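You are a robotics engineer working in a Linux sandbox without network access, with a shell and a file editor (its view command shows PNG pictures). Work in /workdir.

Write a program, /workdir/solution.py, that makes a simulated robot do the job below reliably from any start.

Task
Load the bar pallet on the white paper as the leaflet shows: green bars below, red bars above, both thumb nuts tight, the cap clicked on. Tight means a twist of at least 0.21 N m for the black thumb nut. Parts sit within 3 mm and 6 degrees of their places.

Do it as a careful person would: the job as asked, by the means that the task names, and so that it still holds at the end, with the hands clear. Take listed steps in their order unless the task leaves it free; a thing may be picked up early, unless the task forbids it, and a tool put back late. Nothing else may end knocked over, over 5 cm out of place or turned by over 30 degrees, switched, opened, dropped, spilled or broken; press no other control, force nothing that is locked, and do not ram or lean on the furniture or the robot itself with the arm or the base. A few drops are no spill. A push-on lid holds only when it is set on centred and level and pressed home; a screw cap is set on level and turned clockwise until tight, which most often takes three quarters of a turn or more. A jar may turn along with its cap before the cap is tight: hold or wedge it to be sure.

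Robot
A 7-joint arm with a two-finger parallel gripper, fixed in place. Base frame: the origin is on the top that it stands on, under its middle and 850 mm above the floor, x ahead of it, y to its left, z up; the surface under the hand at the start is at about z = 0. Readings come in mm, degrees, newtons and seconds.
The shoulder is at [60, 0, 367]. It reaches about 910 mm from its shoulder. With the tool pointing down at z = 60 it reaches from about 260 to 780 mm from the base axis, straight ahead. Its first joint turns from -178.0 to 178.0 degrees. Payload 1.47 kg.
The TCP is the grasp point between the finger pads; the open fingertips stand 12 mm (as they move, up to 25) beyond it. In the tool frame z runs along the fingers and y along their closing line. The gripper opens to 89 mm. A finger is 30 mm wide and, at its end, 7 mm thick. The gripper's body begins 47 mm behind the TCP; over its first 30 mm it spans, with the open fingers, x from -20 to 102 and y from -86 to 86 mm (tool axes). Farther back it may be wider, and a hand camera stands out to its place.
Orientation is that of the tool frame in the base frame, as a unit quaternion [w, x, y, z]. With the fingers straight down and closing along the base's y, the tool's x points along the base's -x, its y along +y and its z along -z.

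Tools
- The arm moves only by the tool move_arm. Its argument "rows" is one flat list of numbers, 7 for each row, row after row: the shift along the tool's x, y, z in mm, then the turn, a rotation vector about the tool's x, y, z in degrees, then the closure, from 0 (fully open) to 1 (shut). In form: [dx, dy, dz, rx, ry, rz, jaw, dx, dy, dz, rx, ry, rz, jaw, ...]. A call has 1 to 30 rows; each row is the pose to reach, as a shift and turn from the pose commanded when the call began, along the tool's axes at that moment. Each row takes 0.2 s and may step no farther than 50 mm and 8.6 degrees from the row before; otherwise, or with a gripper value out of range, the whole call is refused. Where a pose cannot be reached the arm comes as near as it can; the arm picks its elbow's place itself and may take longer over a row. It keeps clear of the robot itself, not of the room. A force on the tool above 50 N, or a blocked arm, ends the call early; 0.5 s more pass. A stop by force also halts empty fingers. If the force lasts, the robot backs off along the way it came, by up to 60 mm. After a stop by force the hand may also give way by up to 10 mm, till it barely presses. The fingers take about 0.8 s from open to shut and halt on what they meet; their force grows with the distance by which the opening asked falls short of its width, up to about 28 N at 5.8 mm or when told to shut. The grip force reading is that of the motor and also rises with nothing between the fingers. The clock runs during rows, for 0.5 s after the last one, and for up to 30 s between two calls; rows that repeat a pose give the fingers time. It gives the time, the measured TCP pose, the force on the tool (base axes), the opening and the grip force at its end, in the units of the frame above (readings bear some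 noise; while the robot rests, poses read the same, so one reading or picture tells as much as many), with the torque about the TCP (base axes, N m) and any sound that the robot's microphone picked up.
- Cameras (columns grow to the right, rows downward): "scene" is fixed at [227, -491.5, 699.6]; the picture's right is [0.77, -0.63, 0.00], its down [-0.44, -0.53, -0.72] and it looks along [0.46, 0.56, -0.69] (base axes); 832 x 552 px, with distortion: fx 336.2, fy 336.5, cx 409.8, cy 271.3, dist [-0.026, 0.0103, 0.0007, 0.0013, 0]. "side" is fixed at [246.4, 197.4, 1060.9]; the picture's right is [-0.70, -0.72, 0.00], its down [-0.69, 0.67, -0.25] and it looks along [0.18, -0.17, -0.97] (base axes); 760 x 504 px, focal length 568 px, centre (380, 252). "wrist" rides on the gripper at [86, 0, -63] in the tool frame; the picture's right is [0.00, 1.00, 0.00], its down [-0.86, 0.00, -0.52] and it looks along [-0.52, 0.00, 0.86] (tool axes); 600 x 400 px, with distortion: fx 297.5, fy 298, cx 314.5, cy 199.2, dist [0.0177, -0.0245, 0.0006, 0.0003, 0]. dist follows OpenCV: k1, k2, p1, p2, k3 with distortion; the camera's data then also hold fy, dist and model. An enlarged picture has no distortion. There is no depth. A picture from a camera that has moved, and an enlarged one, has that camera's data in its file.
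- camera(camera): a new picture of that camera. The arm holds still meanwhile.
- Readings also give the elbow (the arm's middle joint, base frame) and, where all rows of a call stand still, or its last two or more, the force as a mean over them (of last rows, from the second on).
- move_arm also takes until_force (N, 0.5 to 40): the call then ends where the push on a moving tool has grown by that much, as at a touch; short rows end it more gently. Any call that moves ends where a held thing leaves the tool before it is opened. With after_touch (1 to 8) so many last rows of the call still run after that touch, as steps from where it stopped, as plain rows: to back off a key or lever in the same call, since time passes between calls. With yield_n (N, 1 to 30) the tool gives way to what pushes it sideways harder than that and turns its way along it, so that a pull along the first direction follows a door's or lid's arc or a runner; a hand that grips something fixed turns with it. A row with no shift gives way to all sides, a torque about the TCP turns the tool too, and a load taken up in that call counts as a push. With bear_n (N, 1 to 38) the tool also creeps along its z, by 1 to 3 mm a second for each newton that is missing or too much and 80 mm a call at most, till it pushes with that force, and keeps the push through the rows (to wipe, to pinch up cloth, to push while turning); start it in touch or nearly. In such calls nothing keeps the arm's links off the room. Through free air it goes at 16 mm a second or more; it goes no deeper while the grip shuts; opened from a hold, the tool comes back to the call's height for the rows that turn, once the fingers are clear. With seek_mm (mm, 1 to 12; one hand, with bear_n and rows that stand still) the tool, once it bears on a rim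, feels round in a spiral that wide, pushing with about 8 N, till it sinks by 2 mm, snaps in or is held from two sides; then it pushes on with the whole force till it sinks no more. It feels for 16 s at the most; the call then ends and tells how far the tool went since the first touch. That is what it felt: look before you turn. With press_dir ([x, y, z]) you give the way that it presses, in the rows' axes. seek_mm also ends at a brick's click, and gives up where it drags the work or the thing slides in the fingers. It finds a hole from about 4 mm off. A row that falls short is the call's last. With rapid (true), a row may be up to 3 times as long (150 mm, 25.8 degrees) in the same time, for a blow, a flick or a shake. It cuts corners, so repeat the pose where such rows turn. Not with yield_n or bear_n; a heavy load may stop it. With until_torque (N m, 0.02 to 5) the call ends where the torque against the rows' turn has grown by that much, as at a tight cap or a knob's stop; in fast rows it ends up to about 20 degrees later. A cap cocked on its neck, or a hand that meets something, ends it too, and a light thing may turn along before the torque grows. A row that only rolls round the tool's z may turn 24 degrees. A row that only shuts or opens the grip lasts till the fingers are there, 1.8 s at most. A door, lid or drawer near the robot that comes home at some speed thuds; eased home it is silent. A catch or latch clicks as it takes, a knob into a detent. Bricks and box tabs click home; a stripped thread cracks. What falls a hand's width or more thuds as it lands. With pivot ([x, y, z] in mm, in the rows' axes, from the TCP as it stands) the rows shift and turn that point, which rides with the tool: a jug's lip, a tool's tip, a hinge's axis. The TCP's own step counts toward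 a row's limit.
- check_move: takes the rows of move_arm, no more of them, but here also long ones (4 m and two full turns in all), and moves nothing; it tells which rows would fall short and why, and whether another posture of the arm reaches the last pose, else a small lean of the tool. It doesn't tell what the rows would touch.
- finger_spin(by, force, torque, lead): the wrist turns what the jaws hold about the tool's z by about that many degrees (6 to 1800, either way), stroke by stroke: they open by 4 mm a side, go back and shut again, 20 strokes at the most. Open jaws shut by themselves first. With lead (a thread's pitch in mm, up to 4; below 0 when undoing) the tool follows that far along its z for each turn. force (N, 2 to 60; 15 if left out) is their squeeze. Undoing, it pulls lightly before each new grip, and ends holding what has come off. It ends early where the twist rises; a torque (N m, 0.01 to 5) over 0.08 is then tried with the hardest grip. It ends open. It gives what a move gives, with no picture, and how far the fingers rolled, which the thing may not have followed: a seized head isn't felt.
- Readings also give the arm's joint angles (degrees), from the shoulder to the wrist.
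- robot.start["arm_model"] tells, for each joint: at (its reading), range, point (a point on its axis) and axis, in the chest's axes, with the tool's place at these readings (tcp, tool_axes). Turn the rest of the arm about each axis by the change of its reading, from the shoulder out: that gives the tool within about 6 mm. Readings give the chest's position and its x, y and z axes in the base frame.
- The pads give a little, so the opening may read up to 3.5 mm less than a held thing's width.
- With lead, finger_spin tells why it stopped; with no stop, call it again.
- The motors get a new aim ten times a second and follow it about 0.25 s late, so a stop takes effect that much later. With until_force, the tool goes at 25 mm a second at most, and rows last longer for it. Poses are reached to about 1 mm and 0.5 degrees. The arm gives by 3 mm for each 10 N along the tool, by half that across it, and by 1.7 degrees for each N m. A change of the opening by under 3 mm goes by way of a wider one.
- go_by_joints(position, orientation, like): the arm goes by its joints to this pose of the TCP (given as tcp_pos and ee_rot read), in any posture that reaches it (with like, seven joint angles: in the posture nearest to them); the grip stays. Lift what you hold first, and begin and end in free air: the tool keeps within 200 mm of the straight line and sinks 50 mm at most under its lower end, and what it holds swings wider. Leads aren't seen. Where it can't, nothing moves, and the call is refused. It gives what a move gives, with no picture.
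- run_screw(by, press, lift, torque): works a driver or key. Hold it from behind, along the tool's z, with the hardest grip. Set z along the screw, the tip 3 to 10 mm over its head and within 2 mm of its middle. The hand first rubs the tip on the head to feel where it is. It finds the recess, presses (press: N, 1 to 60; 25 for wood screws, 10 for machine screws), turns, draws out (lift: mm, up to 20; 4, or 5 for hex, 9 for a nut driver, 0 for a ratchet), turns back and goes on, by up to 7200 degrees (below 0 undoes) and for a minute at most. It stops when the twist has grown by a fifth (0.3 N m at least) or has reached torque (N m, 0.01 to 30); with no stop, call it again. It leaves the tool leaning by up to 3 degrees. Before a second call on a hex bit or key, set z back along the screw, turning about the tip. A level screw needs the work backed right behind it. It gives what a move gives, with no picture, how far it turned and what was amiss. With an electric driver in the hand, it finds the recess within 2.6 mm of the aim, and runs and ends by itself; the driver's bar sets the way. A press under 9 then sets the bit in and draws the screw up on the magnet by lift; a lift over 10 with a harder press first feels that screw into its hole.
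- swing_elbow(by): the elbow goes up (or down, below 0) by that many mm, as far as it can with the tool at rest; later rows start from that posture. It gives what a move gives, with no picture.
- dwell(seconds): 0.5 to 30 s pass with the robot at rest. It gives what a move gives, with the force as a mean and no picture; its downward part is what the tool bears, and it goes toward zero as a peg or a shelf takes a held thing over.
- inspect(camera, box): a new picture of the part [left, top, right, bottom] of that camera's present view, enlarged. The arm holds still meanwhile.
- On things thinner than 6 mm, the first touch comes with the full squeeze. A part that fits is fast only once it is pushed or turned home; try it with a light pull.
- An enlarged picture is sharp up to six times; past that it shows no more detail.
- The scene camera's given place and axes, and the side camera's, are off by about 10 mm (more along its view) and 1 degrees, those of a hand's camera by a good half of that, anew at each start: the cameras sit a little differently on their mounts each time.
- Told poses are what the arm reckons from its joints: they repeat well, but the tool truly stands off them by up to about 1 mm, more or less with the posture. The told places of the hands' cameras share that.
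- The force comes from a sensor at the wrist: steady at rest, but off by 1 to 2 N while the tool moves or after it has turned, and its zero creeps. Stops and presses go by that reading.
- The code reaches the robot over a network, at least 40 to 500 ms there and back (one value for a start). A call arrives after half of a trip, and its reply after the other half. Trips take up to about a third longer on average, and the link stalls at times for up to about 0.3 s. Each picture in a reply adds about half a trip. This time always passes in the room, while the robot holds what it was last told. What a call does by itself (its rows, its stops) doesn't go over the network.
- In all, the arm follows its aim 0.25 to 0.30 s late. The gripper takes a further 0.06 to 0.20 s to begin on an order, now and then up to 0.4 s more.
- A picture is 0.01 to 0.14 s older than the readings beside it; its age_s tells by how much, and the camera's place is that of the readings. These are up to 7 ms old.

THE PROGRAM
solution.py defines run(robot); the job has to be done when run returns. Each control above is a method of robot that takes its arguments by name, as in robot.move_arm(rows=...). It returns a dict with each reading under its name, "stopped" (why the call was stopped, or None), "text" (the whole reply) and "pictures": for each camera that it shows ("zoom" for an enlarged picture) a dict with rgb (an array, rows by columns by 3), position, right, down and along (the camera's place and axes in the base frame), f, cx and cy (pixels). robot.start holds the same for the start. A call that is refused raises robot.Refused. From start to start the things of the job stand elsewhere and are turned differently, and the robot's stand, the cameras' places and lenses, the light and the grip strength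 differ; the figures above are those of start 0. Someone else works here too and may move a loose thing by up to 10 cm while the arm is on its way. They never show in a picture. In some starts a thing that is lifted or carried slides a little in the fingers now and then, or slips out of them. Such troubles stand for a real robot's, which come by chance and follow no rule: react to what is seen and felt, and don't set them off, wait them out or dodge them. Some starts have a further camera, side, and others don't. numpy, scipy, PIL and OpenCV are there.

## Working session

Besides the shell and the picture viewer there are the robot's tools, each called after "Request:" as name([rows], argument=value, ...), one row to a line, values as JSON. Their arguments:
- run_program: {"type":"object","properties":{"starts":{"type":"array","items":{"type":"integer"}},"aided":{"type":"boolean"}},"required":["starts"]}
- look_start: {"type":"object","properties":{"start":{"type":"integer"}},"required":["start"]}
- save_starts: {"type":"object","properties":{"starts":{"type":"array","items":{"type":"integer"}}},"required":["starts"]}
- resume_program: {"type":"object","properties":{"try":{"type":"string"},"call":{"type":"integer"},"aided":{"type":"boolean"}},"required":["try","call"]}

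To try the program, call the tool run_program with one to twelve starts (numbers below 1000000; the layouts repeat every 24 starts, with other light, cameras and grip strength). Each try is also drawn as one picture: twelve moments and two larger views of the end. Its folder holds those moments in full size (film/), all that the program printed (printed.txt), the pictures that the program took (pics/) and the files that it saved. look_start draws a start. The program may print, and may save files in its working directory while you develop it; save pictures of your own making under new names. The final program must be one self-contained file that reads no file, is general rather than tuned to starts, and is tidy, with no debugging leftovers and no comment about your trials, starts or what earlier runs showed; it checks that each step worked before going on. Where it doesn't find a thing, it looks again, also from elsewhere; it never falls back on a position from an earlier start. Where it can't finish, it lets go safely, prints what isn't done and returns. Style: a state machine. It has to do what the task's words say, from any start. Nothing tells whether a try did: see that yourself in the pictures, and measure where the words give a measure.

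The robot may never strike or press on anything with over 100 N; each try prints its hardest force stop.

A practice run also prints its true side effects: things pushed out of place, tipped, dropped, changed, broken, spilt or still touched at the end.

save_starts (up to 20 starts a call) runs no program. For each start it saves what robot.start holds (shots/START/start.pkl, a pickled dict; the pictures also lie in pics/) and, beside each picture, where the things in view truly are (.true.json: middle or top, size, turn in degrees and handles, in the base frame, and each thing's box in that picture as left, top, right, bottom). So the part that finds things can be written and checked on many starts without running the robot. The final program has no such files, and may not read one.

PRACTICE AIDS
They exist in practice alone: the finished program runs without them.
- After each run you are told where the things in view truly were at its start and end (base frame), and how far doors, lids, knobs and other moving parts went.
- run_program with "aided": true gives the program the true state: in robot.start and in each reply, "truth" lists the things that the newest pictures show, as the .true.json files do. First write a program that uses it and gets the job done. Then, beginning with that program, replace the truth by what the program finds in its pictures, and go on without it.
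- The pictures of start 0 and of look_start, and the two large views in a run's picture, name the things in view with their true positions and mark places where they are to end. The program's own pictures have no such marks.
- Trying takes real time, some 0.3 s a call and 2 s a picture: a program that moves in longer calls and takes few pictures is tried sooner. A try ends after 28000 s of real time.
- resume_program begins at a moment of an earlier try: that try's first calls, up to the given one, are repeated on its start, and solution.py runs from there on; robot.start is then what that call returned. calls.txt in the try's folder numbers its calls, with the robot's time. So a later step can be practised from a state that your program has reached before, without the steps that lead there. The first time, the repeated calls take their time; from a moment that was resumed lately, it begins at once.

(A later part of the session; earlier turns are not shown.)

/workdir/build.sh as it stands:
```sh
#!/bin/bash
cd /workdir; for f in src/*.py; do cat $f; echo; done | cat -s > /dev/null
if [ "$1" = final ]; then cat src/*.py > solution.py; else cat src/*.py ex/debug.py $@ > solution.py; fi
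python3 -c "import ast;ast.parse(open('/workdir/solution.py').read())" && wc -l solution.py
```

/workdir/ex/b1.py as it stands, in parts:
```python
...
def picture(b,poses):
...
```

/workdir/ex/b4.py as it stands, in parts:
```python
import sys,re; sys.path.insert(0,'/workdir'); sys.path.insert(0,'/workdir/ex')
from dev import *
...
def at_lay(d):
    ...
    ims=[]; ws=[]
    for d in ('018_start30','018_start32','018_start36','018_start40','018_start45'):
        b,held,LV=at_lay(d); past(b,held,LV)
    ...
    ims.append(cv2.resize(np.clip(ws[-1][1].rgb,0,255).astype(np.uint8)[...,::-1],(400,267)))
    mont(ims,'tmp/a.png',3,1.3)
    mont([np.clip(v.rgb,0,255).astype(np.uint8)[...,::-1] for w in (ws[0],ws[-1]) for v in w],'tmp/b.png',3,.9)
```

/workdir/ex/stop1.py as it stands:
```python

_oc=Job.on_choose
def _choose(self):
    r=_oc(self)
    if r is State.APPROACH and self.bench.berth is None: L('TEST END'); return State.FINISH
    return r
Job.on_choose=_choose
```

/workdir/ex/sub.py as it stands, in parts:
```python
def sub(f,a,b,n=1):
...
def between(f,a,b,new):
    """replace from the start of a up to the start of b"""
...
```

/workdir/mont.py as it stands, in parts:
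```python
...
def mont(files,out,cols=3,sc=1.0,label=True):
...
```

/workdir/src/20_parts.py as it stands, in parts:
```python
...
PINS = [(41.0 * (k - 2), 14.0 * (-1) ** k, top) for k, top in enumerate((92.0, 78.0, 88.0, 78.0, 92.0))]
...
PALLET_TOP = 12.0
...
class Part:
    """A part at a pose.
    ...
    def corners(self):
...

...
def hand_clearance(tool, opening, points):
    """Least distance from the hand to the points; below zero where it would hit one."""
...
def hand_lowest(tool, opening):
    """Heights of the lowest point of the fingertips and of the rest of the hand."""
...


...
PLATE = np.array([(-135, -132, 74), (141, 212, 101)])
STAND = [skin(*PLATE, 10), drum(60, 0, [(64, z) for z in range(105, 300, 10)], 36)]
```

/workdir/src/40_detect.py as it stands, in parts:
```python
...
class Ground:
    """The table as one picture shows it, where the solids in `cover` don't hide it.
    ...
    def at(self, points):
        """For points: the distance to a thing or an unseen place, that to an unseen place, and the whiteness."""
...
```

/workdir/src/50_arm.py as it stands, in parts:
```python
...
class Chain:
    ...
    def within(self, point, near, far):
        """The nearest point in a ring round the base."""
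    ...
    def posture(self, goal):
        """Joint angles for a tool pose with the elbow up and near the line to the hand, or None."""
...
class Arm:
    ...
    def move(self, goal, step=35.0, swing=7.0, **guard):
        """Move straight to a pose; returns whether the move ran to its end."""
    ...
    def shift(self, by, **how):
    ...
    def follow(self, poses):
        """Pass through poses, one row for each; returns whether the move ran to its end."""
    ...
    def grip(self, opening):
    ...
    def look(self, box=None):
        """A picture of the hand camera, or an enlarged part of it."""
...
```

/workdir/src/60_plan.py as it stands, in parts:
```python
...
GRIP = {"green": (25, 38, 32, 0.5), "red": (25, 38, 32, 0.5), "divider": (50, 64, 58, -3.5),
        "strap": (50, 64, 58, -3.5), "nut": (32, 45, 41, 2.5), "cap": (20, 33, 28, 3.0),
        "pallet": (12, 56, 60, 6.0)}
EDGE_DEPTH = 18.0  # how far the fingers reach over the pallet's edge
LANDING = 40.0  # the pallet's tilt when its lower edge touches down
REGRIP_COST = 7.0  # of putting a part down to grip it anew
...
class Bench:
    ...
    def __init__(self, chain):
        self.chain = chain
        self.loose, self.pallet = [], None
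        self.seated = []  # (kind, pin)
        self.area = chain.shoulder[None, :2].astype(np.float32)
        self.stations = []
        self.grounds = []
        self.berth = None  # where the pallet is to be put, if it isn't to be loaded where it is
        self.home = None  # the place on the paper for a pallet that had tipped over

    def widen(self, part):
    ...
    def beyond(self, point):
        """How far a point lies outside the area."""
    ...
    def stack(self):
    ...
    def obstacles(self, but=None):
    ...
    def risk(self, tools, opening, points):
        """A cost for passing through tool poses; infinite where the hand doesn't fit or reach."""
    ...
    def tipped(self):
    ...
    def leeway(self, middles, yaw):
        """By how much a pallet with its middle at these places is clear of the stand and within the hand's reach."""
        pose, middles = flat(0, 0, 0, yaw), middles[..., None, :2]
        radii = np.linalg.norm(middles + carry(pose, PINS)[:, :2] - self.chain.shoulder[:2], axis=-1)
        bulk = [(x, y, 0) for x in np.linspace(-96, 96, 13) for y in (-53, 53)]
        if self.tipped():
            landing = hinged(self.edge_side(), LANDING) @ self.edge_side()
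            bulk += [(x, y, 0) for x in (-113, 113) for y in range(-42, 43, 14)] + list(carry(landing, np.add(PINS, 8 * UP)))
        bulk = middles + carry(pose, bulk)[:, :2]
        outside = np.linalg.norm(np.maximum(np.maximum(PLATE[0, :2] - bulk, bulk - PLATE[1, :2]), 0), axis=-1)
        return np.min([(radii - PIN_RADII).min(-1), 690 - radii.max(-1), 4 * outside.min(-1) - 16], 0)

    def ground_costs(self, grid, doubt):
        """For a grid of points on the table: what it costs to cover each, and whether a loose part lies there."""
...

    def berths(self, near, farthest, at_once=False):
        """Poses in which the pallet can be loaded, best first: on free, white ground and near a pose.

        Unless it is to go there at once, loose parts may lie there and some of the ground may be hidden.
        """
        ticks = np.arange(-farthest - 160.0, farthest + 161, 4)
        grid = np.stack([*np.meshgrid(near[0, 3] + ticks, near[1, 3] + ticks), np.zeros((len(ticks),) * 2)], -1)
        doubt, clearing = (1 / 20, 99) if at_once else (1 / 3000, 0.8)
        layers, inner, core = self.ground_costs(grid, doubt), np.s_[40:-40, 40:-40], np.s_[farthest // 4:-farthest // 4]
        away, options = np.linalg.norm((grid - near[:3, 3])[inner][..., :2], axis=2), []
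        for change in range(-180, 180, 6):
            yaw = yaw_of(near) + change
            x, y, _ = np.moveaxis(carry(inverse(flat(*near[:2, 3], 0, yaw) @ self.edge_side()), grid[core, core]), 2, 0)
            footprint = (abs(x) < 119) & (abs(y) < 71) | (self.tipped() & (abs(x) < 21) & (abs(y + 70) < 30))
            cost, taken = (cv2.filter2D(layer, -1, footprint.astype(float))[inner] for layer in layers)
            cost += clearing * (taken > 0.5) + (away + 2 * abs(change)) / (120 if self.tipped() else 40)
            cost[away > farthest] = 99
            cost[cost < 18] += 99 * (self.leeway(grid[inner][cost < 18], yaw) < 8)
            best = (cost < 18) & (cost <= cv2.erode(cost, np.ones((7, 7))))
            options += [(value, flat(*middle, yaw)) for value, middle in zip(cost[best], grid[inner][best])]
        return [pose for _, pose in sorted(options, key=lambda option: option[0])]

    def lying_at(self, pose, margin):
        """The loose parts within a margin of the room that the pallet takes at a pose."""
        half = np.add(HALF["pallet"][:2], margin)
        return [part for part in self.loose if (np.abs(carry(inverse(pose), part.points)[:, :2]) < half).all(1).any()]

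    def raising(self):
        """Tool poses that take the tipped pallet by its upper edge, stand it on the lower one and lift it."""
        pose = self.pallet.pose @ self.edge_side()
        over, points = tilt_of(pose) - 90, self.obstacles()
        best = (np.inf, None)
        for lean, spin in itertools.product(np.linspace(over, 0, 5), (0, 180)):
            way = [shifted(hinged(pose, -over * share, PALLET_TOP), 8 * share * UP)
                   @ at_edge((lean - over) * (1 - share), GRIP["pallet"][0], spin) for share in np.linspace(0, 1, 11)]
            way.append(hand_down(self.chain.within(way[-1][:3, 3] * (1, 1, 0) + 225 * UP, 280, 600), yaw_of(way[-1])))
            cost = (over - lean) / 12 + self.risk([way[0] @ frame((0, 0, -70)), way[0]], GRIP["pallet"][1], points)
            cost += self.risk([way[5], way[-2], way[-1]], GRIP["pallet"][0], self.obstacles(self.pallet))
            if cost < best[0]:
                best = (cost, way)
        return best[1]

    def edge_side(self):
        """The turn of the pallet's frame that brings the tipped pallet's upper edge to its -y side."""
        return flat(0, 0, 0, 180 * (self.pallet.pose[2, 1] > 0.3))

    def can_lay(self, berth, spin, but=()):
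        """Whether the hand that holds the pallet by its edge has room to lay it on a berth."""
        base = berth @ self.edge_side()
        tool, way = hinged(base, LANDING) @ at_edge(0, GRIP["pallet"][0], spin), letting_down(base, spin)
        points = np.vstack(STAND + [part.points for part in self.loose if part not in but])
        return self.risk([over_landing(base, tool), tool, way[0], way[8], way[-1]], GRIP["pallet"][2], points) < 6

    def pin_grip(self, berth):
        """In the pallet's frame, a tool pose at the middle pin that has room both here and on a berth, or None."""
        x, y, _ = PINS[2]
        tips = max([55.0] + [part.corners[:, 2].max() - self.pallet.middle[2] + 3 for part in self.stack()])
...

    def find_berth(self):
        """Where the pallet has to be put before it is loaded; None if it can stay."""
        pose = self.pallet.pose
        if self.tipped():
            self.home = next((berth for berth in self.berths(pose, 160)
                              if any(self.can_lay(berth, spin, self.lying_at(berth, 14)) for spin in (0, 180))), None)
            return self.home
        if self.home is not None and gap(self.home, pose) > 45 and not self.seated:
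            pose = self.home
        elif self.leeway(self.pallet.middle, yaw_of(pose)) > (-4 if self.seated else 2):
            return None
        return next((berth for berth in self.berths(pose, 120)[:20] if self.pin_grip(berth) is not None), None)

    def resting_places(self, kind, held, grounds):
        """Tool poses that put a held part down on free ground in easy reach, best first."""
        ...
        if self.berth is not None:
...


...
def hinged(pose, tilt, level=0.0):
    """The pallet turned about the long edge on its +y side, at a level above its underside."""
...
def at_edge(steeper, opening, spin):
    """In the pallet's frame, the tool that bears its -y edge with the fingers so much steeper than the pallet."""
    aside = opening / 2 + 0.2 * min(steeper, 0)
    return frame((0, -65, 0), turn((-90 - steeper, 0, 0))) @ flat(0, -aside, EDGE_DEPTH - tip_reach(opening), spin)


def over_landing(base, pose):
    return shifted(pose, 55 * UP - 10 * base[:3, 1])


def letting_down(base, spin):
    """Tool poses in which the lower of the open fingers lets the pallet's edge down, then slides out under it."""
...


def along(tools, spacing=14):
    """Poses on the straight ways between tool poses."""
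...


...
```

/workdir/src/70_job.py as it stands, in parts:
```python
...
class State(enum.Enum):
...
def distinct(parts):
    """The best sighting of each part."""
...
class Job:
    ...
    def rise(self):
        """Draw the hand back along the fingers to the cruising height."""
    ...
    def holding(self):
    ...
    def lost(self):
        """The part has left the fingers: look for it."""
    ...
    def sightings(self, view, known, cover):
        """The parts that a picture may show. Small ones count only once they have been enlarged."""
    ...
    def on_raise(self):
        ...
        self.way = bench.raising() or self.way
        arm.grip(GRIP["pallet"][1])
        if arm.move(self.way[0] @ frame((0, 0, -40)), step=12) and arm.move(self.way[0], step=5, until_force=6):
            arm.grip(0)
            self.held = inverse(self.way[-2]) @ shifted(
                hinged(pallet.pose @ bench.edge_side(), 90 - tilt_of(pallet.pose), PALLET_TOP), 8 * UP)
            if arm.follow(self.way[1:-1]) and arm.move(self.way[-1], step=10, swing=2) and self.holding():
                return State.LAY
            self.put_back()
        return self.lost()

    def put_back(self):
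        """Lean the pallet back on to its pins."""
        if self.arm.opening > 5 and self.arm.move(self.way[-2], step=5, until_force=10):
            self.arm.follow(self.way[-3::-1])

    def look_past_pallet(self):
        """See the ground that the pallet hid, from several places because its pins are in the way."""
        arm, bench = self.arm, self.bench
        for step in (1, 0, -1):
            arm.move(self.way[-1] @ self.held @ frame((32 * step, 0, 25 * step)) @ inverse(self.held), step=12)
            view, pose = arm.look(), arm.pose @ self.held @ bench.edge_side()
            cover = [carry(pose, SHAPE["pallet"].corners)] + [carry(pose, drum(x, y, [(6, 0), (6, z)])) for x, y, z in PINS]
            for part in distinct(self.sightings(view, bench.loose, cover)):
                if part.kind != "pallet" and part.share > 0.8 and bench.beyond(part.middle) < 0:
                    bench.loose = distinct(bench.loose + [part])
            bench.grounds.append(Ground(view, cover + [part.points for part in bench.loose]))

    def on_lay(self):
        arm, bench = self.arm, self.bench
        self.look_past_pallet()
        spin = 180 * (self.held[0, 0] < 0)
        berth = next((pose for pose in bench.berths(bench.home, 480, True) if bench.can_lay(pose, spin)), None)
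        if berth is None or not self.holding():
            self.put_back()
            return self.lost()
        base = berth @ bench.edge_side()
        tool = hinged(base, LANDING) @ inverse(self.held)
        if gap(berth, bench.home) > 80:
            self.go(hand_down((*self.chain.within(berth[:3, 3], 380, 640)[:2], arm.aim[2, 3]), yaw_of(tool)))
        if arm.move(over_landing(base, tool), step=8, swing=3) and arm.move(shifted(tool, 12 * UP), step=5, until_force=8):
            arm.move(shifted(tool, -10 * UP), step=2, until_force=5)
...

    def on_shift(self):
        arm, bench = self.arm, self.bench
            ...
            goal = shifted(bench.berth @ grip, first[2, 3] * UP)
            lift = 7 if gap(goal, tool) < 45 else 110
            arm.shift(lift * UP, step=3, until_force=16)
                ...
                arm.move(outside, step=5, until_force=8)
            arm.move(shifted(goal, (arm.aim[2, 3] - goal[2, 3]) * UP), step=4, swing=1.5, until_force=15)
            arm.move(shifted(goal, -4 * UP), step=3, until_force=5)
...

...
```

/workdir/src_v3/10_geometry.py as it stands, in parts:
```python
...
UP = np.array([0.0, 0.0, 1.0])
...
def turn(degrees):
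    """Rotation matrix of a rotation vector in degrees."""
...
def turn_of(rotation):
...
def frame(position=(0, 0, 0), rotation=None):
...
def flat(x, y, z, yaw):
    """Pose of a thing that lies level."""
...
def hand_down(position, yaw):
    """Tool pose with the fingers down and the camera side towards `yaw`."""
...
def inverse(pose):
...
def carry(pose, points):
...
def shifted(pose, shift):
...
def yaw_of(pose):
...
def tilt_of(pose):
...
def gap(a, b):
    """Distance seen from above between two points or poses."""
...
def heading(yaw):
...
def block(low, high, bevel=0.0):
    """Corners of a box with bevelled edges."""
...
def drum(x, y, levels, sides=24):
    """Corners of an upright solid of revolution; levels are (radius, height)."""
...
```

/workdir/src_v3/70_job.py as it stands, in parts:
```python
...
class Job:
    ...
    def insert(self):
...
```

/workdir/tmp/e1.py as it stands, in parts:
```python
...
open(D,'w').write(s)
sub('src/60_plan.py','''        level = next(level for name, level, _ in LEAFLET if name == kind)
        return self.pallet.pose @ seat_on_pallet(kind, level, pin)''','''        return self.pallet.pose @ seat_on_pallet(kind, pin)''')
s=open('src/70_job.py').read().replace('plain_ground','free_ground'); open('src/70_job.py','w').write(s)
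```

```bash
cd /workdir && cat ex/sub.py
cat > tmp/e.py <<'E'
import sys; sys.path.insert(0,'/workdir/ex')
from sub import *
P,J='src/60_plan.py','src/70_job.py'
sub(P,'"pallet": (12, 56, 60, 6.0)}','"pallet": (16, 60, 62, 6.0)}')
sub(P,'EDGE_DEPTH = 18.0','EDGE_DEPTH = 40.0')
sub(P,"        self.home = None  # the place on the paper for a pallet that had tipped over\n","")
between(P,"    def berths(self","    def lying_at",'''    def berths(self, near, farthest, at_once=False):
        """Poses in which the pallet can be loaded, best first: on free, white ground and near a pose.

        Unless it is to go there at once, loose parts may lie there and it must have room to spare.
        """
        ticks = np.arange(-farthest - 160.0, farthest + 161, 4)
        grid = np.stack([*np.meshgrid(near[0, 3] + ticks, near[1, 3] + ticks), np.zeros((len(ticks),) * 2)], -1)
        doubt, clearing, spare = (1 / 200, 99, -2) if at_once else (1 / 3000, 0.8, 8)
        layers, inner, core = self.ground_costs(grid, doubt), np.s_[40:-40, 40:-40], np.s_[farthest // 4:-farthest // 4]
        away, options = np.linalg.norm((grid - near[:3, 3])[inner][..., :2], axis=2), []
        for change in range(-180, 180, 6):
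            yaw = yaw_of(near) + change
            footprint = (np.abs(carry(inverse(flat(*near[:2, 3], 0, yaw)), grid[core, core])) < (120, 73, 1)).all(2)
            cost, taken = (cv2.filter2D(layer, -1, footprint.astype(float))[inner] for layer in layers)
            cost += clearing * (taken > 0.5) + (away + 2 * abs(change)) / (120 if self.tipped() else 40)
            cost[away > farthest] = 99
            short = 8 - self.leeway(grid[inner][cost < 18], yaw)
            cost[cost < 18] += np.where(short > 8 - spare, 99, np.maximum(short, 0) / 5)
            best = (cost < 18) & (cost <= cv2.erode(cost, np.ones((7, 7))))
            options += [(value, flat(*middle, yaw)) for value, middle in zip(cost[best], grid[inner][best])]
        return [pose for _, pose in sorted(options, key=lambda option: option[0])]

''')
between(P,"    def raising(self","    def edge_side",'''    def raising(self):
        """Tool poses that take the tipped pallet by its upper edge, stand it on the lower one and lift it."""
        pose = self.pallet.pose @ self.edge_side()
        over, points = tilt_of(pose) - 90, self.obstacles()
        best = (np.inf, None)
        for lean, spin in itertools.product(np.linspace(over, 0, 9), (0, 180)):
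            way = [hinged(pose, -over * share, PALLET_TOP) @ at_edge((lean - over) * (1 - share), GRIP["pallet"][0], spin)
                   for share in np.linspace(0, 1, 11)]
            way.append(hand_down(self.chain.within(way[-1][:3, 3] * (1, 1, 0) + 230 * UP, 280, 600), yaw_of(way[-1])))
            cost = (over - lean) / 12 + self.risk([way[0] @ frame((0, 0, -70)), way[0]], GRIP["pallet"][1], points)
            cost += self.risk([way[5], way[-2], way[-1]], GRIP["pallet"][0], self.obstacles(self.pallet))
            if cost < best[0]:
                best = (cost, way)
        return best[1]

''')
between(P,"    def can_lay(self","    def pin_grip",'''    def letting_down(self, base, spin):
        """Tool poses in which the lower of the open fingers lets the pallet's edge down, then slides out under it.

        Where something lies beside that edge, the fingertip passes over it.
        """
        last_lean, opening = 38.0, GRIP["pallet"][2]
        room = max(ground.at(carry(base, (0, -65, 0)))[0] for ground in self.grounds)
        height = (5 if room > 28 else 21) + (EDGE_DEPTH, 7) @ heading(last_lean)[:2]
        ends = (LANDING - np.degrees((opening - GRIP["pallet"][0]) / 260), 90 - LANDING), (np.degrees(height / 130), last_lean)
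        way = [hinged(base, tilt) @ at_edge(90 - tilt - lean, opening, spin) for tilt, lean in np.linspace(*ends, 7)]
        return way + [shifted(way[-1], -distance * base[:3, 1]) for distance in range(2, 46, 2)]

    def can_lay(self, berth, spin, but=()):
        """Whether the hand that holds the pallet by its edge has room to lay it on a berth."""
        base = berth @ self.edge_side()
        tool, way = hinged(base, LANDING) @ at_edge(0, GRIP["pallet"][0], spin), self.letting_down(base, spin)
        points = np.vstack(STAND + [part.points for part in self.loose if part not in but])
        return self.risk([over_landing(base, tool), tool, way[0], way[6], way[-1]], GRIP["pallet"][2], points) < 6

''')
between(P,"    def find_berth(self","    def resting_places",'''    def find_berth(self):
        """Where the pallet has to be put before it is loaded; None if it can stay."""
        pose = self.pallet.pose
        if self.tipped():
            return next((berth for berth in self.berths(pose, 160)
                         if any(self.can_lay(berth, spin, self.lying_at(berth, 14)) for spin in (0, 180))), None)
        if self.leeway(self.pallet.middle, yaw_of(pose)) > (-4 if self.seated else 2):
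            return None
        return next((berth for berth in self.berths(pose, 120)[:20] if self.pin_grip(berth) is not None), None)

''')
sub(P,"aside = opening / 2 + 0.2 * min(steeper, 0)","aside = opening / 2 + 0.4 * min(steeper, 0)")
between(P,"def letting_down(base, spin):","def along(tools","")
between(J,"        arm.grip(GRIP[\"pallet\"][1])\n        if arm.move(self.way[0] @","    def on_shift",'''        arm.grip(GRIP["pallet"][1])
        if arm.move(self.way[0] @ frame((0, 0, -60)), step=12) and arm.move(self.way[0], step=5, until_force=6):
            arm.grip(0)
            self.held = inverse(self.way[-2]) @ hinged(pallet.pose @ bench.edge_side(), 90 - tilt_of(pallet.pose), PALLET_TOP)
            arc = [shifted(pose, 0.6 * k * UP) for k, pose in enumerate(self.way[1:-1])]
            if arm.follow(arc) and arm.move(self.way[-1], step=10, swing=2) and self.holding():
                return State.LAY
        return self.put_back()

    def put_back(self):
        """Stand the pallet where it was raised and let it lean back on to its pins."""
        arm = self.arm
        if self.holding():
            arm.move(shifted(self.way[-2], 25 * UP), step=8, swing=3)
            arm.move(shifted(self.way[-2], -5 * UP), step=3, until_force=6)
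            arm.grip(GRIP["pallet"][1])
            arm.follow(self.way[-2::-1])
        return self.lost()

    def look_past_pallet(self):
        """See the ground that the pallet hid, from several places because it is still in the way."""
        arm, bench, raised = self.arm, self.bench, self.way[-1]
        for radius, ahead in ((400, 10), (330, 50), (250, 20)):
            arm.move(frame(self.chain.within(carry(raised, (ahead, 0, -20)), radius, radius), raised[:3, :3]), step=12)
            view, pose = arm.look(), arm.pose @ self.held @ bench.edge_side()
            cover = [carry(pose, block((-115, -70, -2), (115, 72, 18)))]
            cover += [carry(pose, drum(x, y, [(9, 0), (9, z + 4)])) for x, y, z in PINS]
            for part in distinct(self.sightings(view, bench.loose, cover)):
                if part.kind != "pallet" and part.share > 0.8 and bench.beyond(part.middle) < 0:
                    bench.loose = distinct(bench.loose + [part])
            bench.grounds.append(Ground(view, cover + [part.points for part in bench.loose]))

    def on_lay(self):
        arm, bench = self.arm, self.bench
        self.look_past_pallet()
        spin = 180 * (self.held[0, 0] < 0)
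        berth = next((pose for pose in bench.berths(bench.berth, 100, True) if bench.can_lay(pose, spin)), None)
        if berth is None or not self.holding():
            return self.put_back()
        base = berth @ bench.edge_side()
        tool = hinged(base, LANDING) @ inverse(self.held)
        upright = hand_down(self.chain.within(tool[:3, 3] * (1, 1, 0) + 230 * UP, 330, 600), yaw_of(tool))
        if (arm.move(upright, step=12, swing=4) and arm.move(over_landing(base, tool), step=5, swing=2, until_force=12)
                and arm.move(shifted(tool, 16 * UP), step=5, until_force=6)):
            arm.move(shifted(tool, -10 * UP), step=2, until_force=4)
        early = arm.pose[2, 3] - tool[2, 3]
        if early > 24 and self.holding():
            arm.move(over_landing(base, tool), step=8)
            arm.move(upright, step=8, swing=3)
        if early > 24 or not self.holding():
            return self.put_back()
        self.held = None
        arm.grip(GRIP["pallet"][2])
        arm.follow(bench.letting_down(shifted(base, early / 2 * base[:3, 1]), spin))
        self.rise()
        bench.pallet = Part("pallet", berth)
        self.tries[State.SURVEY] = 0
        return State.SURVEY

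''')
between(J,"            lift = 7 if gap(goal, tool) < 45 else 110","            arm.move(shifted(goal, (arm.aim[2, 3] - goal","            arm.shift(9 * UP, step=3, until_force=18)\n")
sub(J,"            self.put_back()\n            self.lost()\n","            self.put_back()\n")
E
python3 tmp/e.py && cat > ex/b6.py <<'E'
import sys,re; sys.path.insert(0,'/workdir'); sys.path.insert(0,'/workdir/ex')
from b4 import *
def plate_gap(T):
    p=Part('pallet',T).points; return np.linalg.norm(np.maximum(np.maximum(PLATE[0]-p,p-PLATE[1]),0),axis=1).min()
ims=[]
for d in ('018_start30','018_start32','018_start36','018_start40','018_start45'):
    b,held,LV=at_lay(d); way=b.raising()
    print(d,'home',b.home[:2,3].round(),round(yaw_of(b.home)),'way0',way[0][:3,3].round(),round(180-tilt_of(way[0])),b.chain.posture(way[0]).round(),'gap %.1f'%hand_clearance(way[0],60,b.pallet.points))
    oh=held@frame((0,-22-0,0))  # the shallow grip of that run
    oh=frame((0,0,22))@held
    if d=='018_start45': oh=flat(0,0,0,180)@oh if plate_gap(LV[0].tool@oh)>1e9 else oh
    for view in LV:
        pose=view.tool@oh
        if (pose[:3,2]@heading(45))>0: pose=view.tool@flat(0,0,0,180)@oh
        cover=[carry(pose,block((-115,-70,-2),(115,72,18)))]+[carry(pose,drum(x,y,[(9,0),(9,z+4)])) for x,y,z in PINS]
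        b.grounds.append(Ground(view,cover+[p.points for p in b.loose]))
    if d=='018_start30': b.loose.append(Part('nut',frame((334,181,8))))
    held=inverse(way[-2])@hinged(b.pallet.pose@b.edge_side(),90-tilt_of(b.pallet.pose),PALLET_TOP); spin=180*(held[0,0]<0)
    raised=way[-1]
    print('   looks',[b.chain.posture(frame(b.chain.within(carry(raised,(a,0,-20)),r,r),raised[:3,:3])) is not None for r,a in ((400,10),(330,50),(250,20))])
    t=time.time(); B=b.berths(b.home,100,True); berth=next((p for p in B if b.can_lay(p,spin)),None)
    print('   n',len(B),'%.1fs'%(time.time()-t),berth is not None and (berth[:2,3].round(),round(yaw_of(berth)),b.leeway(berth[:3,3],yaw_of(berth)).round()))
    if berth is not None:
        base=berth@b.edge_side(); tool=hinged(base,LANDING)@inverse(held); up=hand_down(b.chain.within(tool[:3,3]*(1,1,0)+230*UP,330,600),yaw_of(tool))
        ch=inverse(up)@over_landing(base,tool); path=[up@frame(s*ch[:3,3],turn(s*turn_of(ch))) for s in np.linspace(0,1,12)]+[shifted(tool,h*UP) for h in (40,30,16,0)]
        print('   plate gap',[round(plate_gap(p@held)) for p in path],'low',[round(Part('pallet',p@held).corners[:,2].min()) for p in path])
        w=b.letting_down(base,spin); print('   tips',np.round(hand_lowest(w[-1],62)),b.chain.posture(tool).round(),b.chain.posture(w[-1]).round())
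    ims.append(picture(b,[b.home]+[berth]*(berth is not None)))
mont(ims,'tmp/a.png',3,1.2)
E
sed -i 's/    way=b.raising(); held=.*/    way=b.raising(); held=inverse(way[-2])@hinged(b.pallet.pose@b.edge_side(),90-tilt_of(b.pallet.pose),PALLET_TOP)/' ex/b4.py; time python3 ex/b6.py
```

```text
def sub(f,a,b,n=1):
    f='/workdir/src/'+f.replace('src/',''); s=open(f).read(); assert s.count(a)>=1,(f,a); assert n==0 or s.count(a)==1,('many',f,a); open(f,'w').write(s.replace(a,b))
def between(f,a,b,new):
    """replace from the start of a up to the start of b"""
    f='/workdir/src/'+f.replace('src/',''); s=open(f).read(); i=s.index(a); j=s.index(b,i+1) if b else len(s); open(f,'w').write(s[:i]+new+s[j:])
018_start30 home [269. 161.] 132 way0 [344. 107. 113.] 5 [ 21.  -2.  -0. 164.  18.  15.  52.] gap 12.4
   looks [True, True, True]
   n 26 0.4s (array([233., 181.]), 114, np.float64(0.0))
   plate gap [95, 87, 80, 74, 69, 65, 61, 49, 38, 27, 17, 9, 14, 14, 9, 4] low [115, 106, 98, 91, 84, 78, 73, 68, 64, 61, 58, 56, 41, 31, 17, 1]
   tips [19. 31.] [ 36.  32.   0. 126.  10.  71.  95.] [ 36.  31.   0. 127.   9.  59.  96.]
018_start32 home [269. 158.] 125 way0 [320. 128. 115.] 9 [ 26.  -4.   0. 165. -28.  19. 108.] gap 10.2
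   looks [True, True, True]
   n 43 0.3s (array([269., 150.]), 125, np.float64(11.0))
   plate gap [93, 86, 80, 75, 70, 67, 58, 46, 36, 26, 18, 11, 16, 22, 14, 7] low [115, 106, 98, 91, 84, 78, 73, 68, 64, 61, 58, 56, 41, 31, 17, 1]
   tips [19. 31.] [ 36.  34.   0. 123.   0.  73.  90.] [ 36.  33.   0. 124.   0.  61.  90.]
018_start36 home [267. 157.] 147 way0 [306. 107. 117.] 8 [ 20.  -9.   1. 172. -29.  13. -97.] gap 10.7
   looks [True, True, True]
   n 45 0.3s (array([231., 193.]), 117, np.float64(8.0))
   plate gap [93, 86, 80, 74, 70, 67, 59, 47, 36, 26, 17, 9, 14, 21, 16, 11] low [115, 106, 98, 91, 84, 78, 73, 68, 64, 61, 58, 56, 41, 31, 17, 1]
   tips [19. 31.] [ 39.  33.   0. 124.  10.  72. -85.] [ 39.  32.   0. 126.   9.  60. -84.]
018_start40 home [268. 153.] 122 way0 [330. 111. 119.] 10 [ 23.  -5.   1. 165. -31.  20. 111.] gap 10.5
   looks [True, True, True]
   n 47 0.3s (array([224., 197.]), 122, np.float64(11.0))
   plate gap [89, 82, 76, 71, 68, 63, 51, 39, 28, 17, 9, 4, 9, 16, 12, 6] low [115, 106, 98, 91, 84, 78, 73, 68, 64, 61, 58, 56, 41, 31, 17, 1]
   tips [19. 31.] [ 42.  33.   0. 124.   8.  72.  94.] [ 42.  32.   0. 125.   7.  60.  95.]
018_start45 home [270. 155.] 143 way0 [314. 102. 116.] 9 [ 19.  -8.   1. 171. -32.  13.  88.] gap 10.6
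   looks [True, True, True]
   n 53 0.3s (array([266., 179.]), 149, np.float64(8.0))
   plate gap [78, 73, 64, 53, 42, 32, 23, 16, 10, 6, 2, 0, 2, 7, 12, 6] low [115, 106, 98, 91, 84, 78, 73, 68, 64, 61, 58, 56, 41, 31, 17, 1]
   tips [ 4. 16.] [ 49.  35.  -0. 120.  -8.  74.  85.] [ 49.  37.  -0. 120.  -7.  61.  85.]
real	0m15.168s
user	0m15.010s
sys	0m0.341s
```

```bash
cd /workdir && cat > tmp/e.py <<'E'
import sys; sys.path.insert(0,'/workdir/ex')
from sub import *
P,J='src/60_plan.py','src/70_job.py'
sub(P,'LANDING = 40.0','LANDING = 35.0')
sub(P,'55 * UP - 10 * base[:3, 1]','42 * UP - 35 * base[:3, 1]')
sub(P,'np.add(PINS, 8 * UP)','np.add(PINS, 20 * UP)')
E
python3 tmp/e.py; sed -i 's/for h in (40,30,16,0)\]/for h in (16,8,0)]/' ex/b6.py; python3 ex/b6.py | grep -v looks
```

```text
018_start30 home [269. 161.] 132 way0 [344. 107. 113.] 5 [ 21.  -2.  -0. 164.  18.  15.  52.] gap 12.4
   n 27 0.4s (array([233., 177.]), 114, np.float64(-2.0))
   plate gap [95, 87, 80, 74, 69, 65, 61, 58, 55, 48, 41, 36, 9, 6, 4] low [115, 104, 95, 86, 78, 71, 64, 59, 54, 50, 46, 43, 17, 9, 1]
   tips [19. 31.] [ 35.  38.   0. 120.   9.  77.  95.] [ 36.  31.   0. 128.   9.  59.  95.]
018_start32 home [261. 154.] 113 way0 [320. 128. 115.] 9 [ 26.  -4.   0. 165. -28.  19. 108.] gap 10.2
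   n 44 0.4s (array([261., 154.]), 113, np.float64(11.0))
   plate gap [100, 92, 86, 80, 76, 72, 69, 66, 65, 63, 57, 51, 21, 16, 13] low [115, 104, 95, 86, 78, 71, 64, 59, 54, 50, 46, 43, 17, 9, 1]
   tips [19. 31.] [ 31.  39.   0. 118.   6.  78.  93.] [ 31.  32.   0. 126.   6.  60.  94.]
018_start36 home [267. 157.] 147 way0 [306. 107. 117.] 8 [ 20.  -9.   1. 172. -29.  13. -97.] gap 10.7
   n 43 0.4s (array([235., 185.]), 117, np.float64(8.0))
   plate gap [91, 84, 78, 73, 68, 64, 61, 59, 56, 49, 43, 37, 12, 10, 7] low [115, 104, 95, 86, 78, 71, 64, 59, 54, 50, 46, 43, 17, 9, 1]
   tips [19. 31.] [ 37.  39.   0. 118.   9.  78. -86.] [ 38.  32.   0. 126.   8.  60. -85.]
018_start40 home [268. 153.] 122 way0 [330. 111. 119.] 10 [ 23.  -5.   1. 165. -31.  20. 111.] gap 10.5
   n 47 0.4s (array([224., 197.]), 122, np.float64(11.0))
   plate gap [88, 82, 76, 71, 67, 64, 61, 55, 47, 40, 35, 30, 16, 13, 10] low [115, 104, 95, 86, 78, 71, 64, 59, 54, 50, 46, 43, 17, 9, 1]
   tips [19. 31.] [ 42.  39.   0. 117.   8.  78.  94.] [ 42.  32.   0. 125.   7.  60.  95.]
018_start45 home [266. 151.] 143 way0 [314. 102. 116.] 9 [ 19.  -8.   1. 171. -32.  13.  88.] gap 10.6
   n 53 0.4s (array([266., 159.]), 143, np.float64(10.0))
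   plate gap [84, 78, 74, 67, 57, 48, 39, 33, 28, 25, 22, 20, 15, 12, 9] low [115, 104, 95, 86, 78, 71, 64, 59, 54, 50, 46, 43, 17, 9, 1]
   tips [19. 31.] [ 45.  40.  -0. 116.  -7.  79.  86.] [ 45.  33.  -0. 124.  -6.  61.  86.]
```

View /workdir/tmp/a.png

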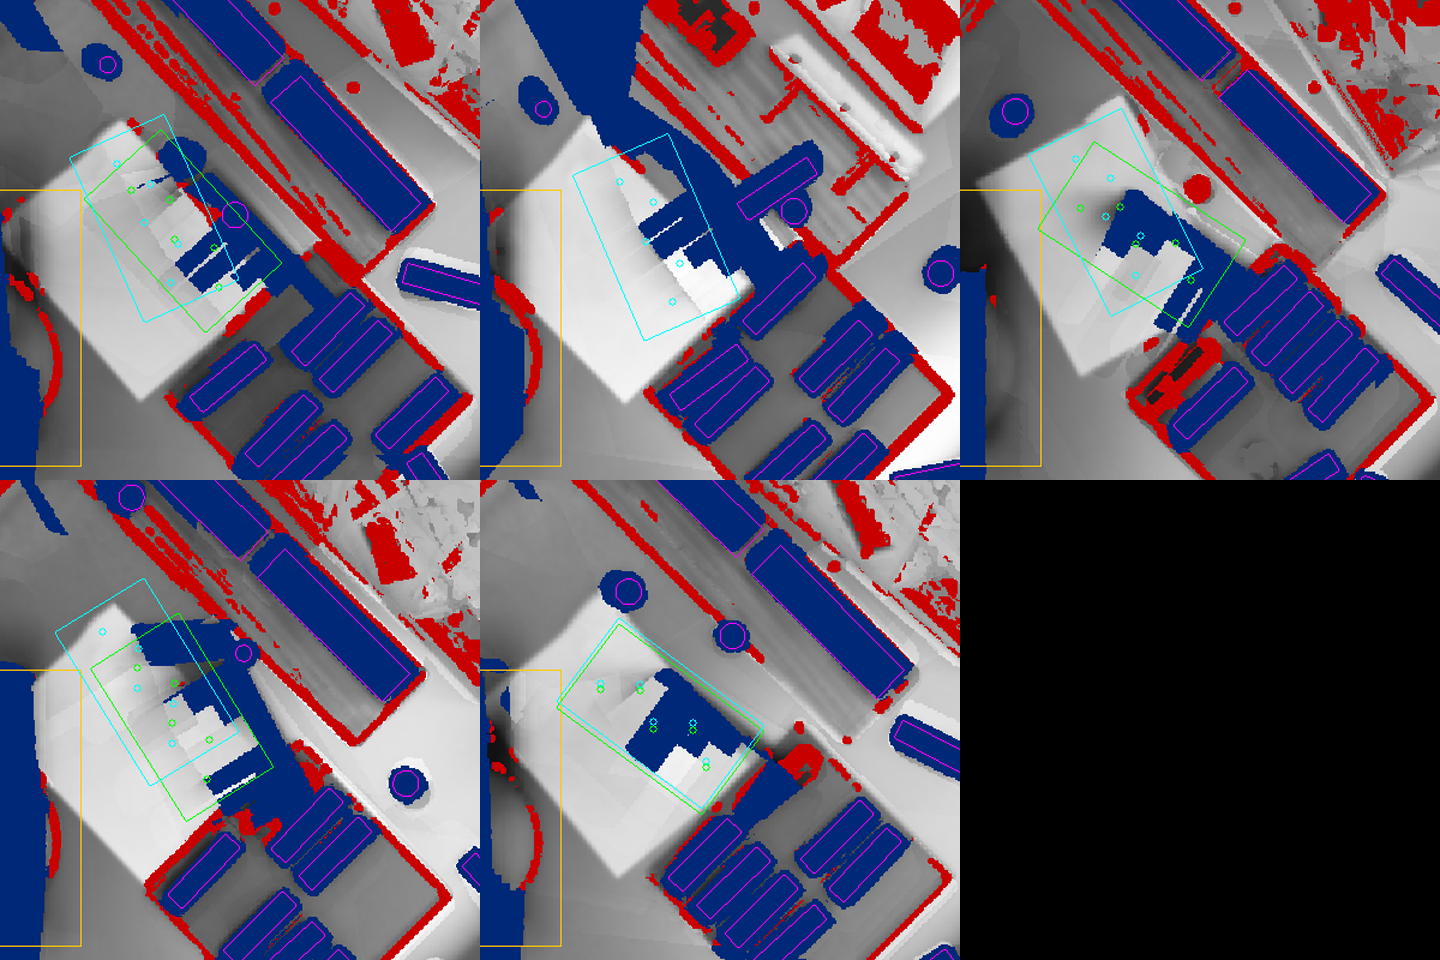

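```bash
cd /workdir && ./build.sh ex/stop1.py
```

```text
2082 solution.py
```

Request:
run_program(starts=[30,32,36,40,45])

```text
start 30: the program ran to its end; ended at 190 s after 121 calls; force stops 0; side effects: none; picture: runs/019_start30/film.png
truly, at the start (base frame, mm): green anodised bar middle [325.0, -23.0, 17.0], turned -51.0 degrees; green anodised bar middle [431.0, -306.0, 13.0], turned -67.0 degrees; green anodised bar middle [392.0, -89.0, 17.0], turned -45.0 degrees; green anodised bar middle [427.0, -124.0, 17.0], turned -47.0 degrees; green anodised bar middle [588.0, -166.0, 13.0], turned -146.0 degrees; red anodised bar middle [597.0, 96.0, 13.0], turned 75.0 degrees; red anodised bar middle [450.0, 39.0, 17.0], turned -45.0 degrees; red anodised bar middle [485.0, 4.0, 17.0], turned -45.0 degrees; red anodised bar middle [716.0, -8.0, 13.0], turned -42.0 degrees; red anodised bar middle [556.0, -66.0, 17.0], turned -46.0 degrees; yellow divider middle [301.0, 441.0, 22.0], turned -47.0 degrees; white strap middle [472.0, 259.0, 20.0], turned -47.0 degrees; black thumb nut middle [334.0, 181.0, 9.0], turned -74.0 degrees; black thumb nut middle [275.0, 253.0, 8.0], turned -24.0 degrees; blue cap middle [174.0, 370.0, 9.0], turned -117.0 degrees; bar tray middle [438.0, -42.0, 5.0], turned -45.0 degrees
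truly, at the end (base frame, mm): green anodised bar middle [325.0, -23.0, 17.0], turned -51.0 degrees; green anodised bar middle [431.0, -306.0, 13.0], turned -67.0 degrees; green anodised bar middle [392.0, -89.0, 17.0], turned -45.0 degrees; green anodised bar middle [427.0, -124.0, 17.0], turned -47.0 degrees; green anodised bar middle [588.0, -166.0, 13.0], turned -146.0 degrees; red anodised bar middle [597.0, 96.0, 13.0], turned 75.0 degrees; red anodised bar middle [450.0, 39.0, 17.0], turned -45.0 degrees; red anodised bar middle [485.0, 4.0, 17.0], turned -45.0 degrees; red anodised bar middle [716.0, -8.0, 13.0], turned -42.0 degrees; red anodised bar middle [556.0, -66.0, 17.0], turned -46.0 degrees; yellow divider middle [301.0, 441.0, 22.0], turned -47.0 degrees; white strap middle [472.0, 259.0, 20.0], turned -47.0 degrees; black thumb nut middle [326.0, 175.0, 8.0], turned -73.0 degrees; black thumb nut middle [351.0, -262.0, 8.0], turned 162.0 degrees; blue cap middle [174.0, 370.0, 9.0], turned -117.0 degrees; bar pallet middle [174.0, 228.0, 46.0], turned -78.0 degrees
Not done. Still to put on: 5 x green, 1 x divider, 5 x red, 1 x strap, 2 x nut, 1 x cap

start 32: the program ran to its end; ended at 285 s after 163 calls; force stops 0; side effects: none; picture: runs/019_start32/film.png
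truly, at the start (base frame, mm): green anodised bar middle [327.0, -23.0, 17.0], turned -53.0 degrees; green anodised bar middle [356.0, -54.0, 17.0], turned -46.0 degrees; green anodised bar middle [383.0, -283.0, 13.0], turned 176.0 degrees; green anodised bar middle [427.0, -124.0, 17.0], turned -47.0 degrees; green anodised bar middle [491.0, -136.0, 17.0], turned -45.0 degrees; red anodised bar middle [414.0, 75.0, 16.0], turned -46.0 degrees; red anodised bar middle [411.0, 212.0, 21.0], turned -56.0 degrees; red anodised bar middle [485.0, 4.0, 17.0], turned -45.0 degrees; red anodised bar middle [520.0, -31.0, 17.0], turned -43.0 degrees; red anodised bar middle [613.0, -148.0, 13.0], turned -78.0 degrees; yellow divider middle [282.0, 443.0, 22.0], turned -45.0 degrees; white strap middle [499.0, 306.0, 12.0], turned -45.0 degrees; black thumb nut middle [432.0, 185.0, 16.0], turned -152.0 degrees; black thumb nut middle [616.0, 109.0, 8.0], turned -5.0 degrees; blue cap middle [118.0, 312.0, 9.0], turned -45.0 degrees; desk computer middle [741.0, -284.0, 224.0], turned -45.0 degrees
truly, at the end (base frame, mm): green anodised bar middle [327.0, -23.0, 17.0], turned -53.0 degrees; green anodised bar middle [356.0, -54.0, 17.0], turned -46.0 degrees; green anodised bar middle [383.0, -283.0, 13.0], turned 176.0 degrees; green anodised bar middle [427.0, -125.0, 17.0], turned -47.0 degrees; green anodised bar middle [491.0, -137.0, 17.0], turned -45.0 degrees; red anodised bar middle [414.0, 75.0, 17.0], turned -46.0 degrees; red anodised bar middle [411.0, 212.0, 21.0], turned -56.0 degrees; red anodised bar middle [485.0, 4.0, 17.0], turned -45.0 degrees; red anodised bar middle [520.0, -31.0, 17.0], turned -43.0 degrees; red anodised bar middle [613.0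, -148.0, 13.0], turned -78.0 degrees; yellow divider middle [282.0, 443.0, 22.0], turned -45.0 degrees; white strap middle [499.0, 306.0, 12.0], turned -45.0 degrees; black thumb nut middle [432.0, 185.0, 16.0], turned -152.0 degrees; black thumb nut middle [616.0, 109.0, 8.0], turned -5.0 degrees; blue cap middle [118.0, 312.0, 9.0], turned -45.0 degrees; bar pallet middle [225.0, 142.0, 46.0], turned -69.0 degrees
Not done. Still to put on: 5 x green, 1 x divider, 5 x red, 1 x strap, 2 x nut, 1 x cap

start 36: the program ran to its end; ended at 182 s after 102 calls; force stops 0; side effects: none; picture: runs/019_start36/film.png
truly, at the start (base frame, mm): green anodised bar middle [321.0, -18.0, 17.0], turned -44.0 degrees; green anodised bar middle [356.0, -54.0, 17.0], turned -46.0 degrees; green anodised bar middle [539.0, -198.0, 13.0], turned 161.0 degrees; green anodised bar middle [465.0, -156.0, 17.0], turned -56.0 degrees; green anodised bar middle [697.0, -23.0, 13.0], turned -178.0 degrees; red anodised bar middle [416.0, 74.0, 16.0], turned -46.0 degrees; red anodised bar middle [450.0, 40.0, 17.0], turned -44.0 degrees; red anodised bar middle [485.0, 4.0, 17.0], turned -45.0 degrees; red anodised bar middle [520.0, -31.0, 17.0], turned -43.0 degrees; red anodised bar middle [615.0, 83.0, 13.0], turned -131.0 degrees; yellow divider middle [281.0, 444.0, 22.0], turned -45.0 degrees; white strap middle [458.0, 267.0, 20.0], turned -45.0 degrees; black thumb nut middle [322.0, 251.0, 8.0], turned -97.0 degrees; black thumb nut middle [109.0, 310.0, 8.0], turned -29.0 degrees; blue cap middle [337.0, 214.0, 10.0], turned -136.0 degrees; bar pallet middle [309.0, 95.0, 52.0], turned -33.0 degrees
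truly, at the end (base frame, mm): green anodised bar middle [321.0, -18.0, 17.0], turned -44.0 degrees; green anodised bar middle [356.0, -54.0, 17.0], turned -46.0 degrees; green anodised bar middle [539.0, -198.0, 13.0], turned 161.0 degrees; green anodised bar middle [465.0, -156.0, 17.0], turned -56.0 degrees; green anodised bar middle [697.0, -23.0, 13.0], turned -178.0 degrees; red anodised bar middle [416.0, 75.0, 17.0], turned -46.0 degrees; red anodised bar middle [450.0, 40.0, 17.0], turned -44.0 degrees; red anodised bar middle [485.0, 4.0, 17.0], turned -45.0 degrees; red anodised bar middle [521.0, -31.0, 17.0], turned -43.0 degrees; red anodised bar middle [615.0, 83.0, 13.0], turned -131.0 degrees; yellow divider middle [281.0, 444.0, 22.0], turned -45.0 degrees; white strap middle [458.0, 267.0, 20.0], turned -45.0 degrees; black thumb nut middle [322.0, 251.0, 8.0], turned -97.0 degrees; black thumb nut middle [109.0, 310.0, 8.0], turned -29.0 degrees; blue cap middle [337.0, 214.0, 10.0], turned -136.0 degrees; bar pallet middle [246.0, 161.0, 46.0], turned -63.0 degrees
Not done. Still to put on: 5 x green, 1 x divider, 5 x red, 1 x strap, 2 x nut, 1 x cap

start 40: the program ran to its end; ended at 309 s after 181 calls; force stops 0; side effects: none; picture: runs/019_start40/film.png
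truly, at the start (base frame, mm): green anodised bar middle [296.0, -39.0, 17.0], turned -44.0 degrees; green anodised bar middle [547.0, -190.0, 13.0], turned 114.0 degrees; green anodised bar middle [366.0, -111.0, 17.0], turned -45.0 degrees; green anodised bar middle [401.0, -146.0, 17.0], turned -47.0 degrees; green anodised bar middle [436.0, -182.0, 17.0], turned -44.0 degrees; red anodised bar middle [391.0, 53.0, 16.0], turned -47.0 degrees; red anodised bar middle [425.0, 18.0, 17.0], turned -44.0 degrees; red anodised bar middle [460.0, -18.0, 17.0], turned -45.0 degrees; red anodised bar middle [282.0, 249.0, 13.0], turned 95.0 degrees; red anodised bar middle [664.0, -63.0, 13.0], turned -136.0 degrees; yellow divider middle [282.0, 445.0, 22.0], turned -45.0 degrees; white strap middle [459.0, 268.0, 20.0], turned -45.0 degrees; black thumb nut middle [207.0, 428.0, 16.0], turned -89.0 degrees; black thumb nut middle [549.0, 70.0, 8.0], turned 100.0 degrees; blue cap middle [346.0, 233.0, 9.0], turned 21.0 degrees; pallet leaflet middle [565.0, 389.0, 133.0], turned -46.0 degrees
truly, at the end (base frame, mm): green anodised bar middle [296.0, -40.0, 17.0], turned -44.0 degrees; green anodised bar middle [547.0, -190.0, 13.0], turned 114.0 degrees; green anodised bar middle [366.0, -111.0, 17.0], turned -45.0 degrees; green anodised bar middle [401.0, -146.0, 17.0], turned -47.0 degrees; green anodised bar middle [436.0, -182.0, 17.0], turned -44.0 degrees; red anodised bar middle [391.0, 53.0, 17.0], turned -47.0 degrees; red anodised bar middle [425.0, 17.0, 17.0], turned -44.0 degrees; red anodised bar middle [460.0, -18.0, 17.0], turned -45.0 degrees; red anodised bar middle [129.0, 323.0, 13.0], turned 123.0 degrees; red anodised bar middle [664.0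, -63.0, 13.0], turned -136.0 degrees; yellow divider middle [282.0, 445.0, 22.0], turned -45.0 degrees; white strap middle [459.0, 268.0, 20.0], turned -45.0 degrees; black thumb nut middle [207.0, 428.0, 16.0], turned -89.0 degrees; black thumb nut middle [549.0, 70.0, 8.0], turned 100.0 degrees; blue cap middle [346.0, 233.0, 9.0], turned 21.0 degrees; bar pallet middle [258.0, 170.0, 46.0], turned -26.0 degrees
truly, parts that move: feeder ram slides from 0 (shut) to 124 (open) mm: 0 at the start, 0 to 0 on the way, 0 at the end
Not done. Still to put on: 5 x green, 1 x divider, 5 x red, 1 x strap, 2 x nut, 1 x cap

start 45: the program ran to its end; ended at 225 s after 101 calls; force stops 0; side effects: none; picture: runs/019_start45/film.png
truly, at the start (base frame, mm): green anodised bar middle [321.0, -18.0, 17.0], turned -44.0 degrees; green anodised bar middle [356.0, -54.0, 17.0], turned -46.0 degrees; green anodised bar middle [392.0, -89.0, 17.0], turned -45.0 degrees; green anodised bar middle [427.0, -124.0, 17.0], turned -47.0 degrees; green anodised bar middle [343.0, -237.0, 13.0], turned 65.0 degrees; red anodised bar middle [416.0, 75.0, 16.0], turned -45.0 degrees; red anodised bar middle [609.0, 116.0, 13.0], turned 63.0 degrees; red anodised bar middle [485.0, 4.0, 17.0], turned -45.0 degrees; red anodised bar middle [520.0, -31.0, 17.0], turned -43.0 degrees; red anodised bar middle [586.0, -176.0, 13.0], turned 125.0 degrees; yellow divider middle [297.0, 448.0, 22.0], turned -45.0 degrees; white strap middle [475.0, 272.0, 20.0], turned -45.0 degrees; black thumb nut middle [225.0, 309.0, 8.0], turned 157.0 degrees; black thumb nut middle [354.0, 254.0, 13.0], turned 177.0 degrees; blue cap middle [353.0, 573.0, 9.0], turned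 129.0 degrees; bar pallet middle [318.0, 89.0, 53.0], turned -36.0 degrees
truly, at the end (base frame, mm): green anodised bar middle [321.0, -18.0, 17.0], turned -44.0 degrees; green anodised bar middle [356.0, -54.0, 17.0], turned -46.0 degrees; green anodised bar middle [392.0, -89.0, 17.0], turned -45.0 degrees; green anodised bar middle [427.0, -124.0, 17.0], turned -47.0 degrees; green anodised bar middle [343.0, -237.0, 13.0], turned 65.0 degrees; red anodised bar middle [416.0, 75.0, 17.0], turned -45.0 degrees; red anodised bar middle [609.0, 116.0, 13.0], turned 63.0 degrees; red anodised bar middle [485.0, 4.0, 17.0], turned -45.0 degrees; red anodised bar middle [520.0, -31.0, 17.0], turned -43.0 degrees; red anodised bar middle [586.0, -176.0, 13.0], turned 125.0 degrees; yellow divider middle [297.0, 448.0, 22.0], turned -45.0 degrees; white strap middle [475.0, 272.0, 20.0], turned -45.0 degrees; black thumb nut middle [225.0, 309.0, 8.0], turned 157.0 degrees; black thumb nut middle [354.0, 254.0, 13.0], turned 177.0 degrees; blue cap middle [353.0, 573.0, 9.0], turned 129.0 degrees; bar pallet middle [253.0, 142.0, 46.0], turned -49.0 degrees
Not done. Still to put on: 5 x green, 1 x divider, 5 x red, 1 x strap, 2 x nut, 1 x cap
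```

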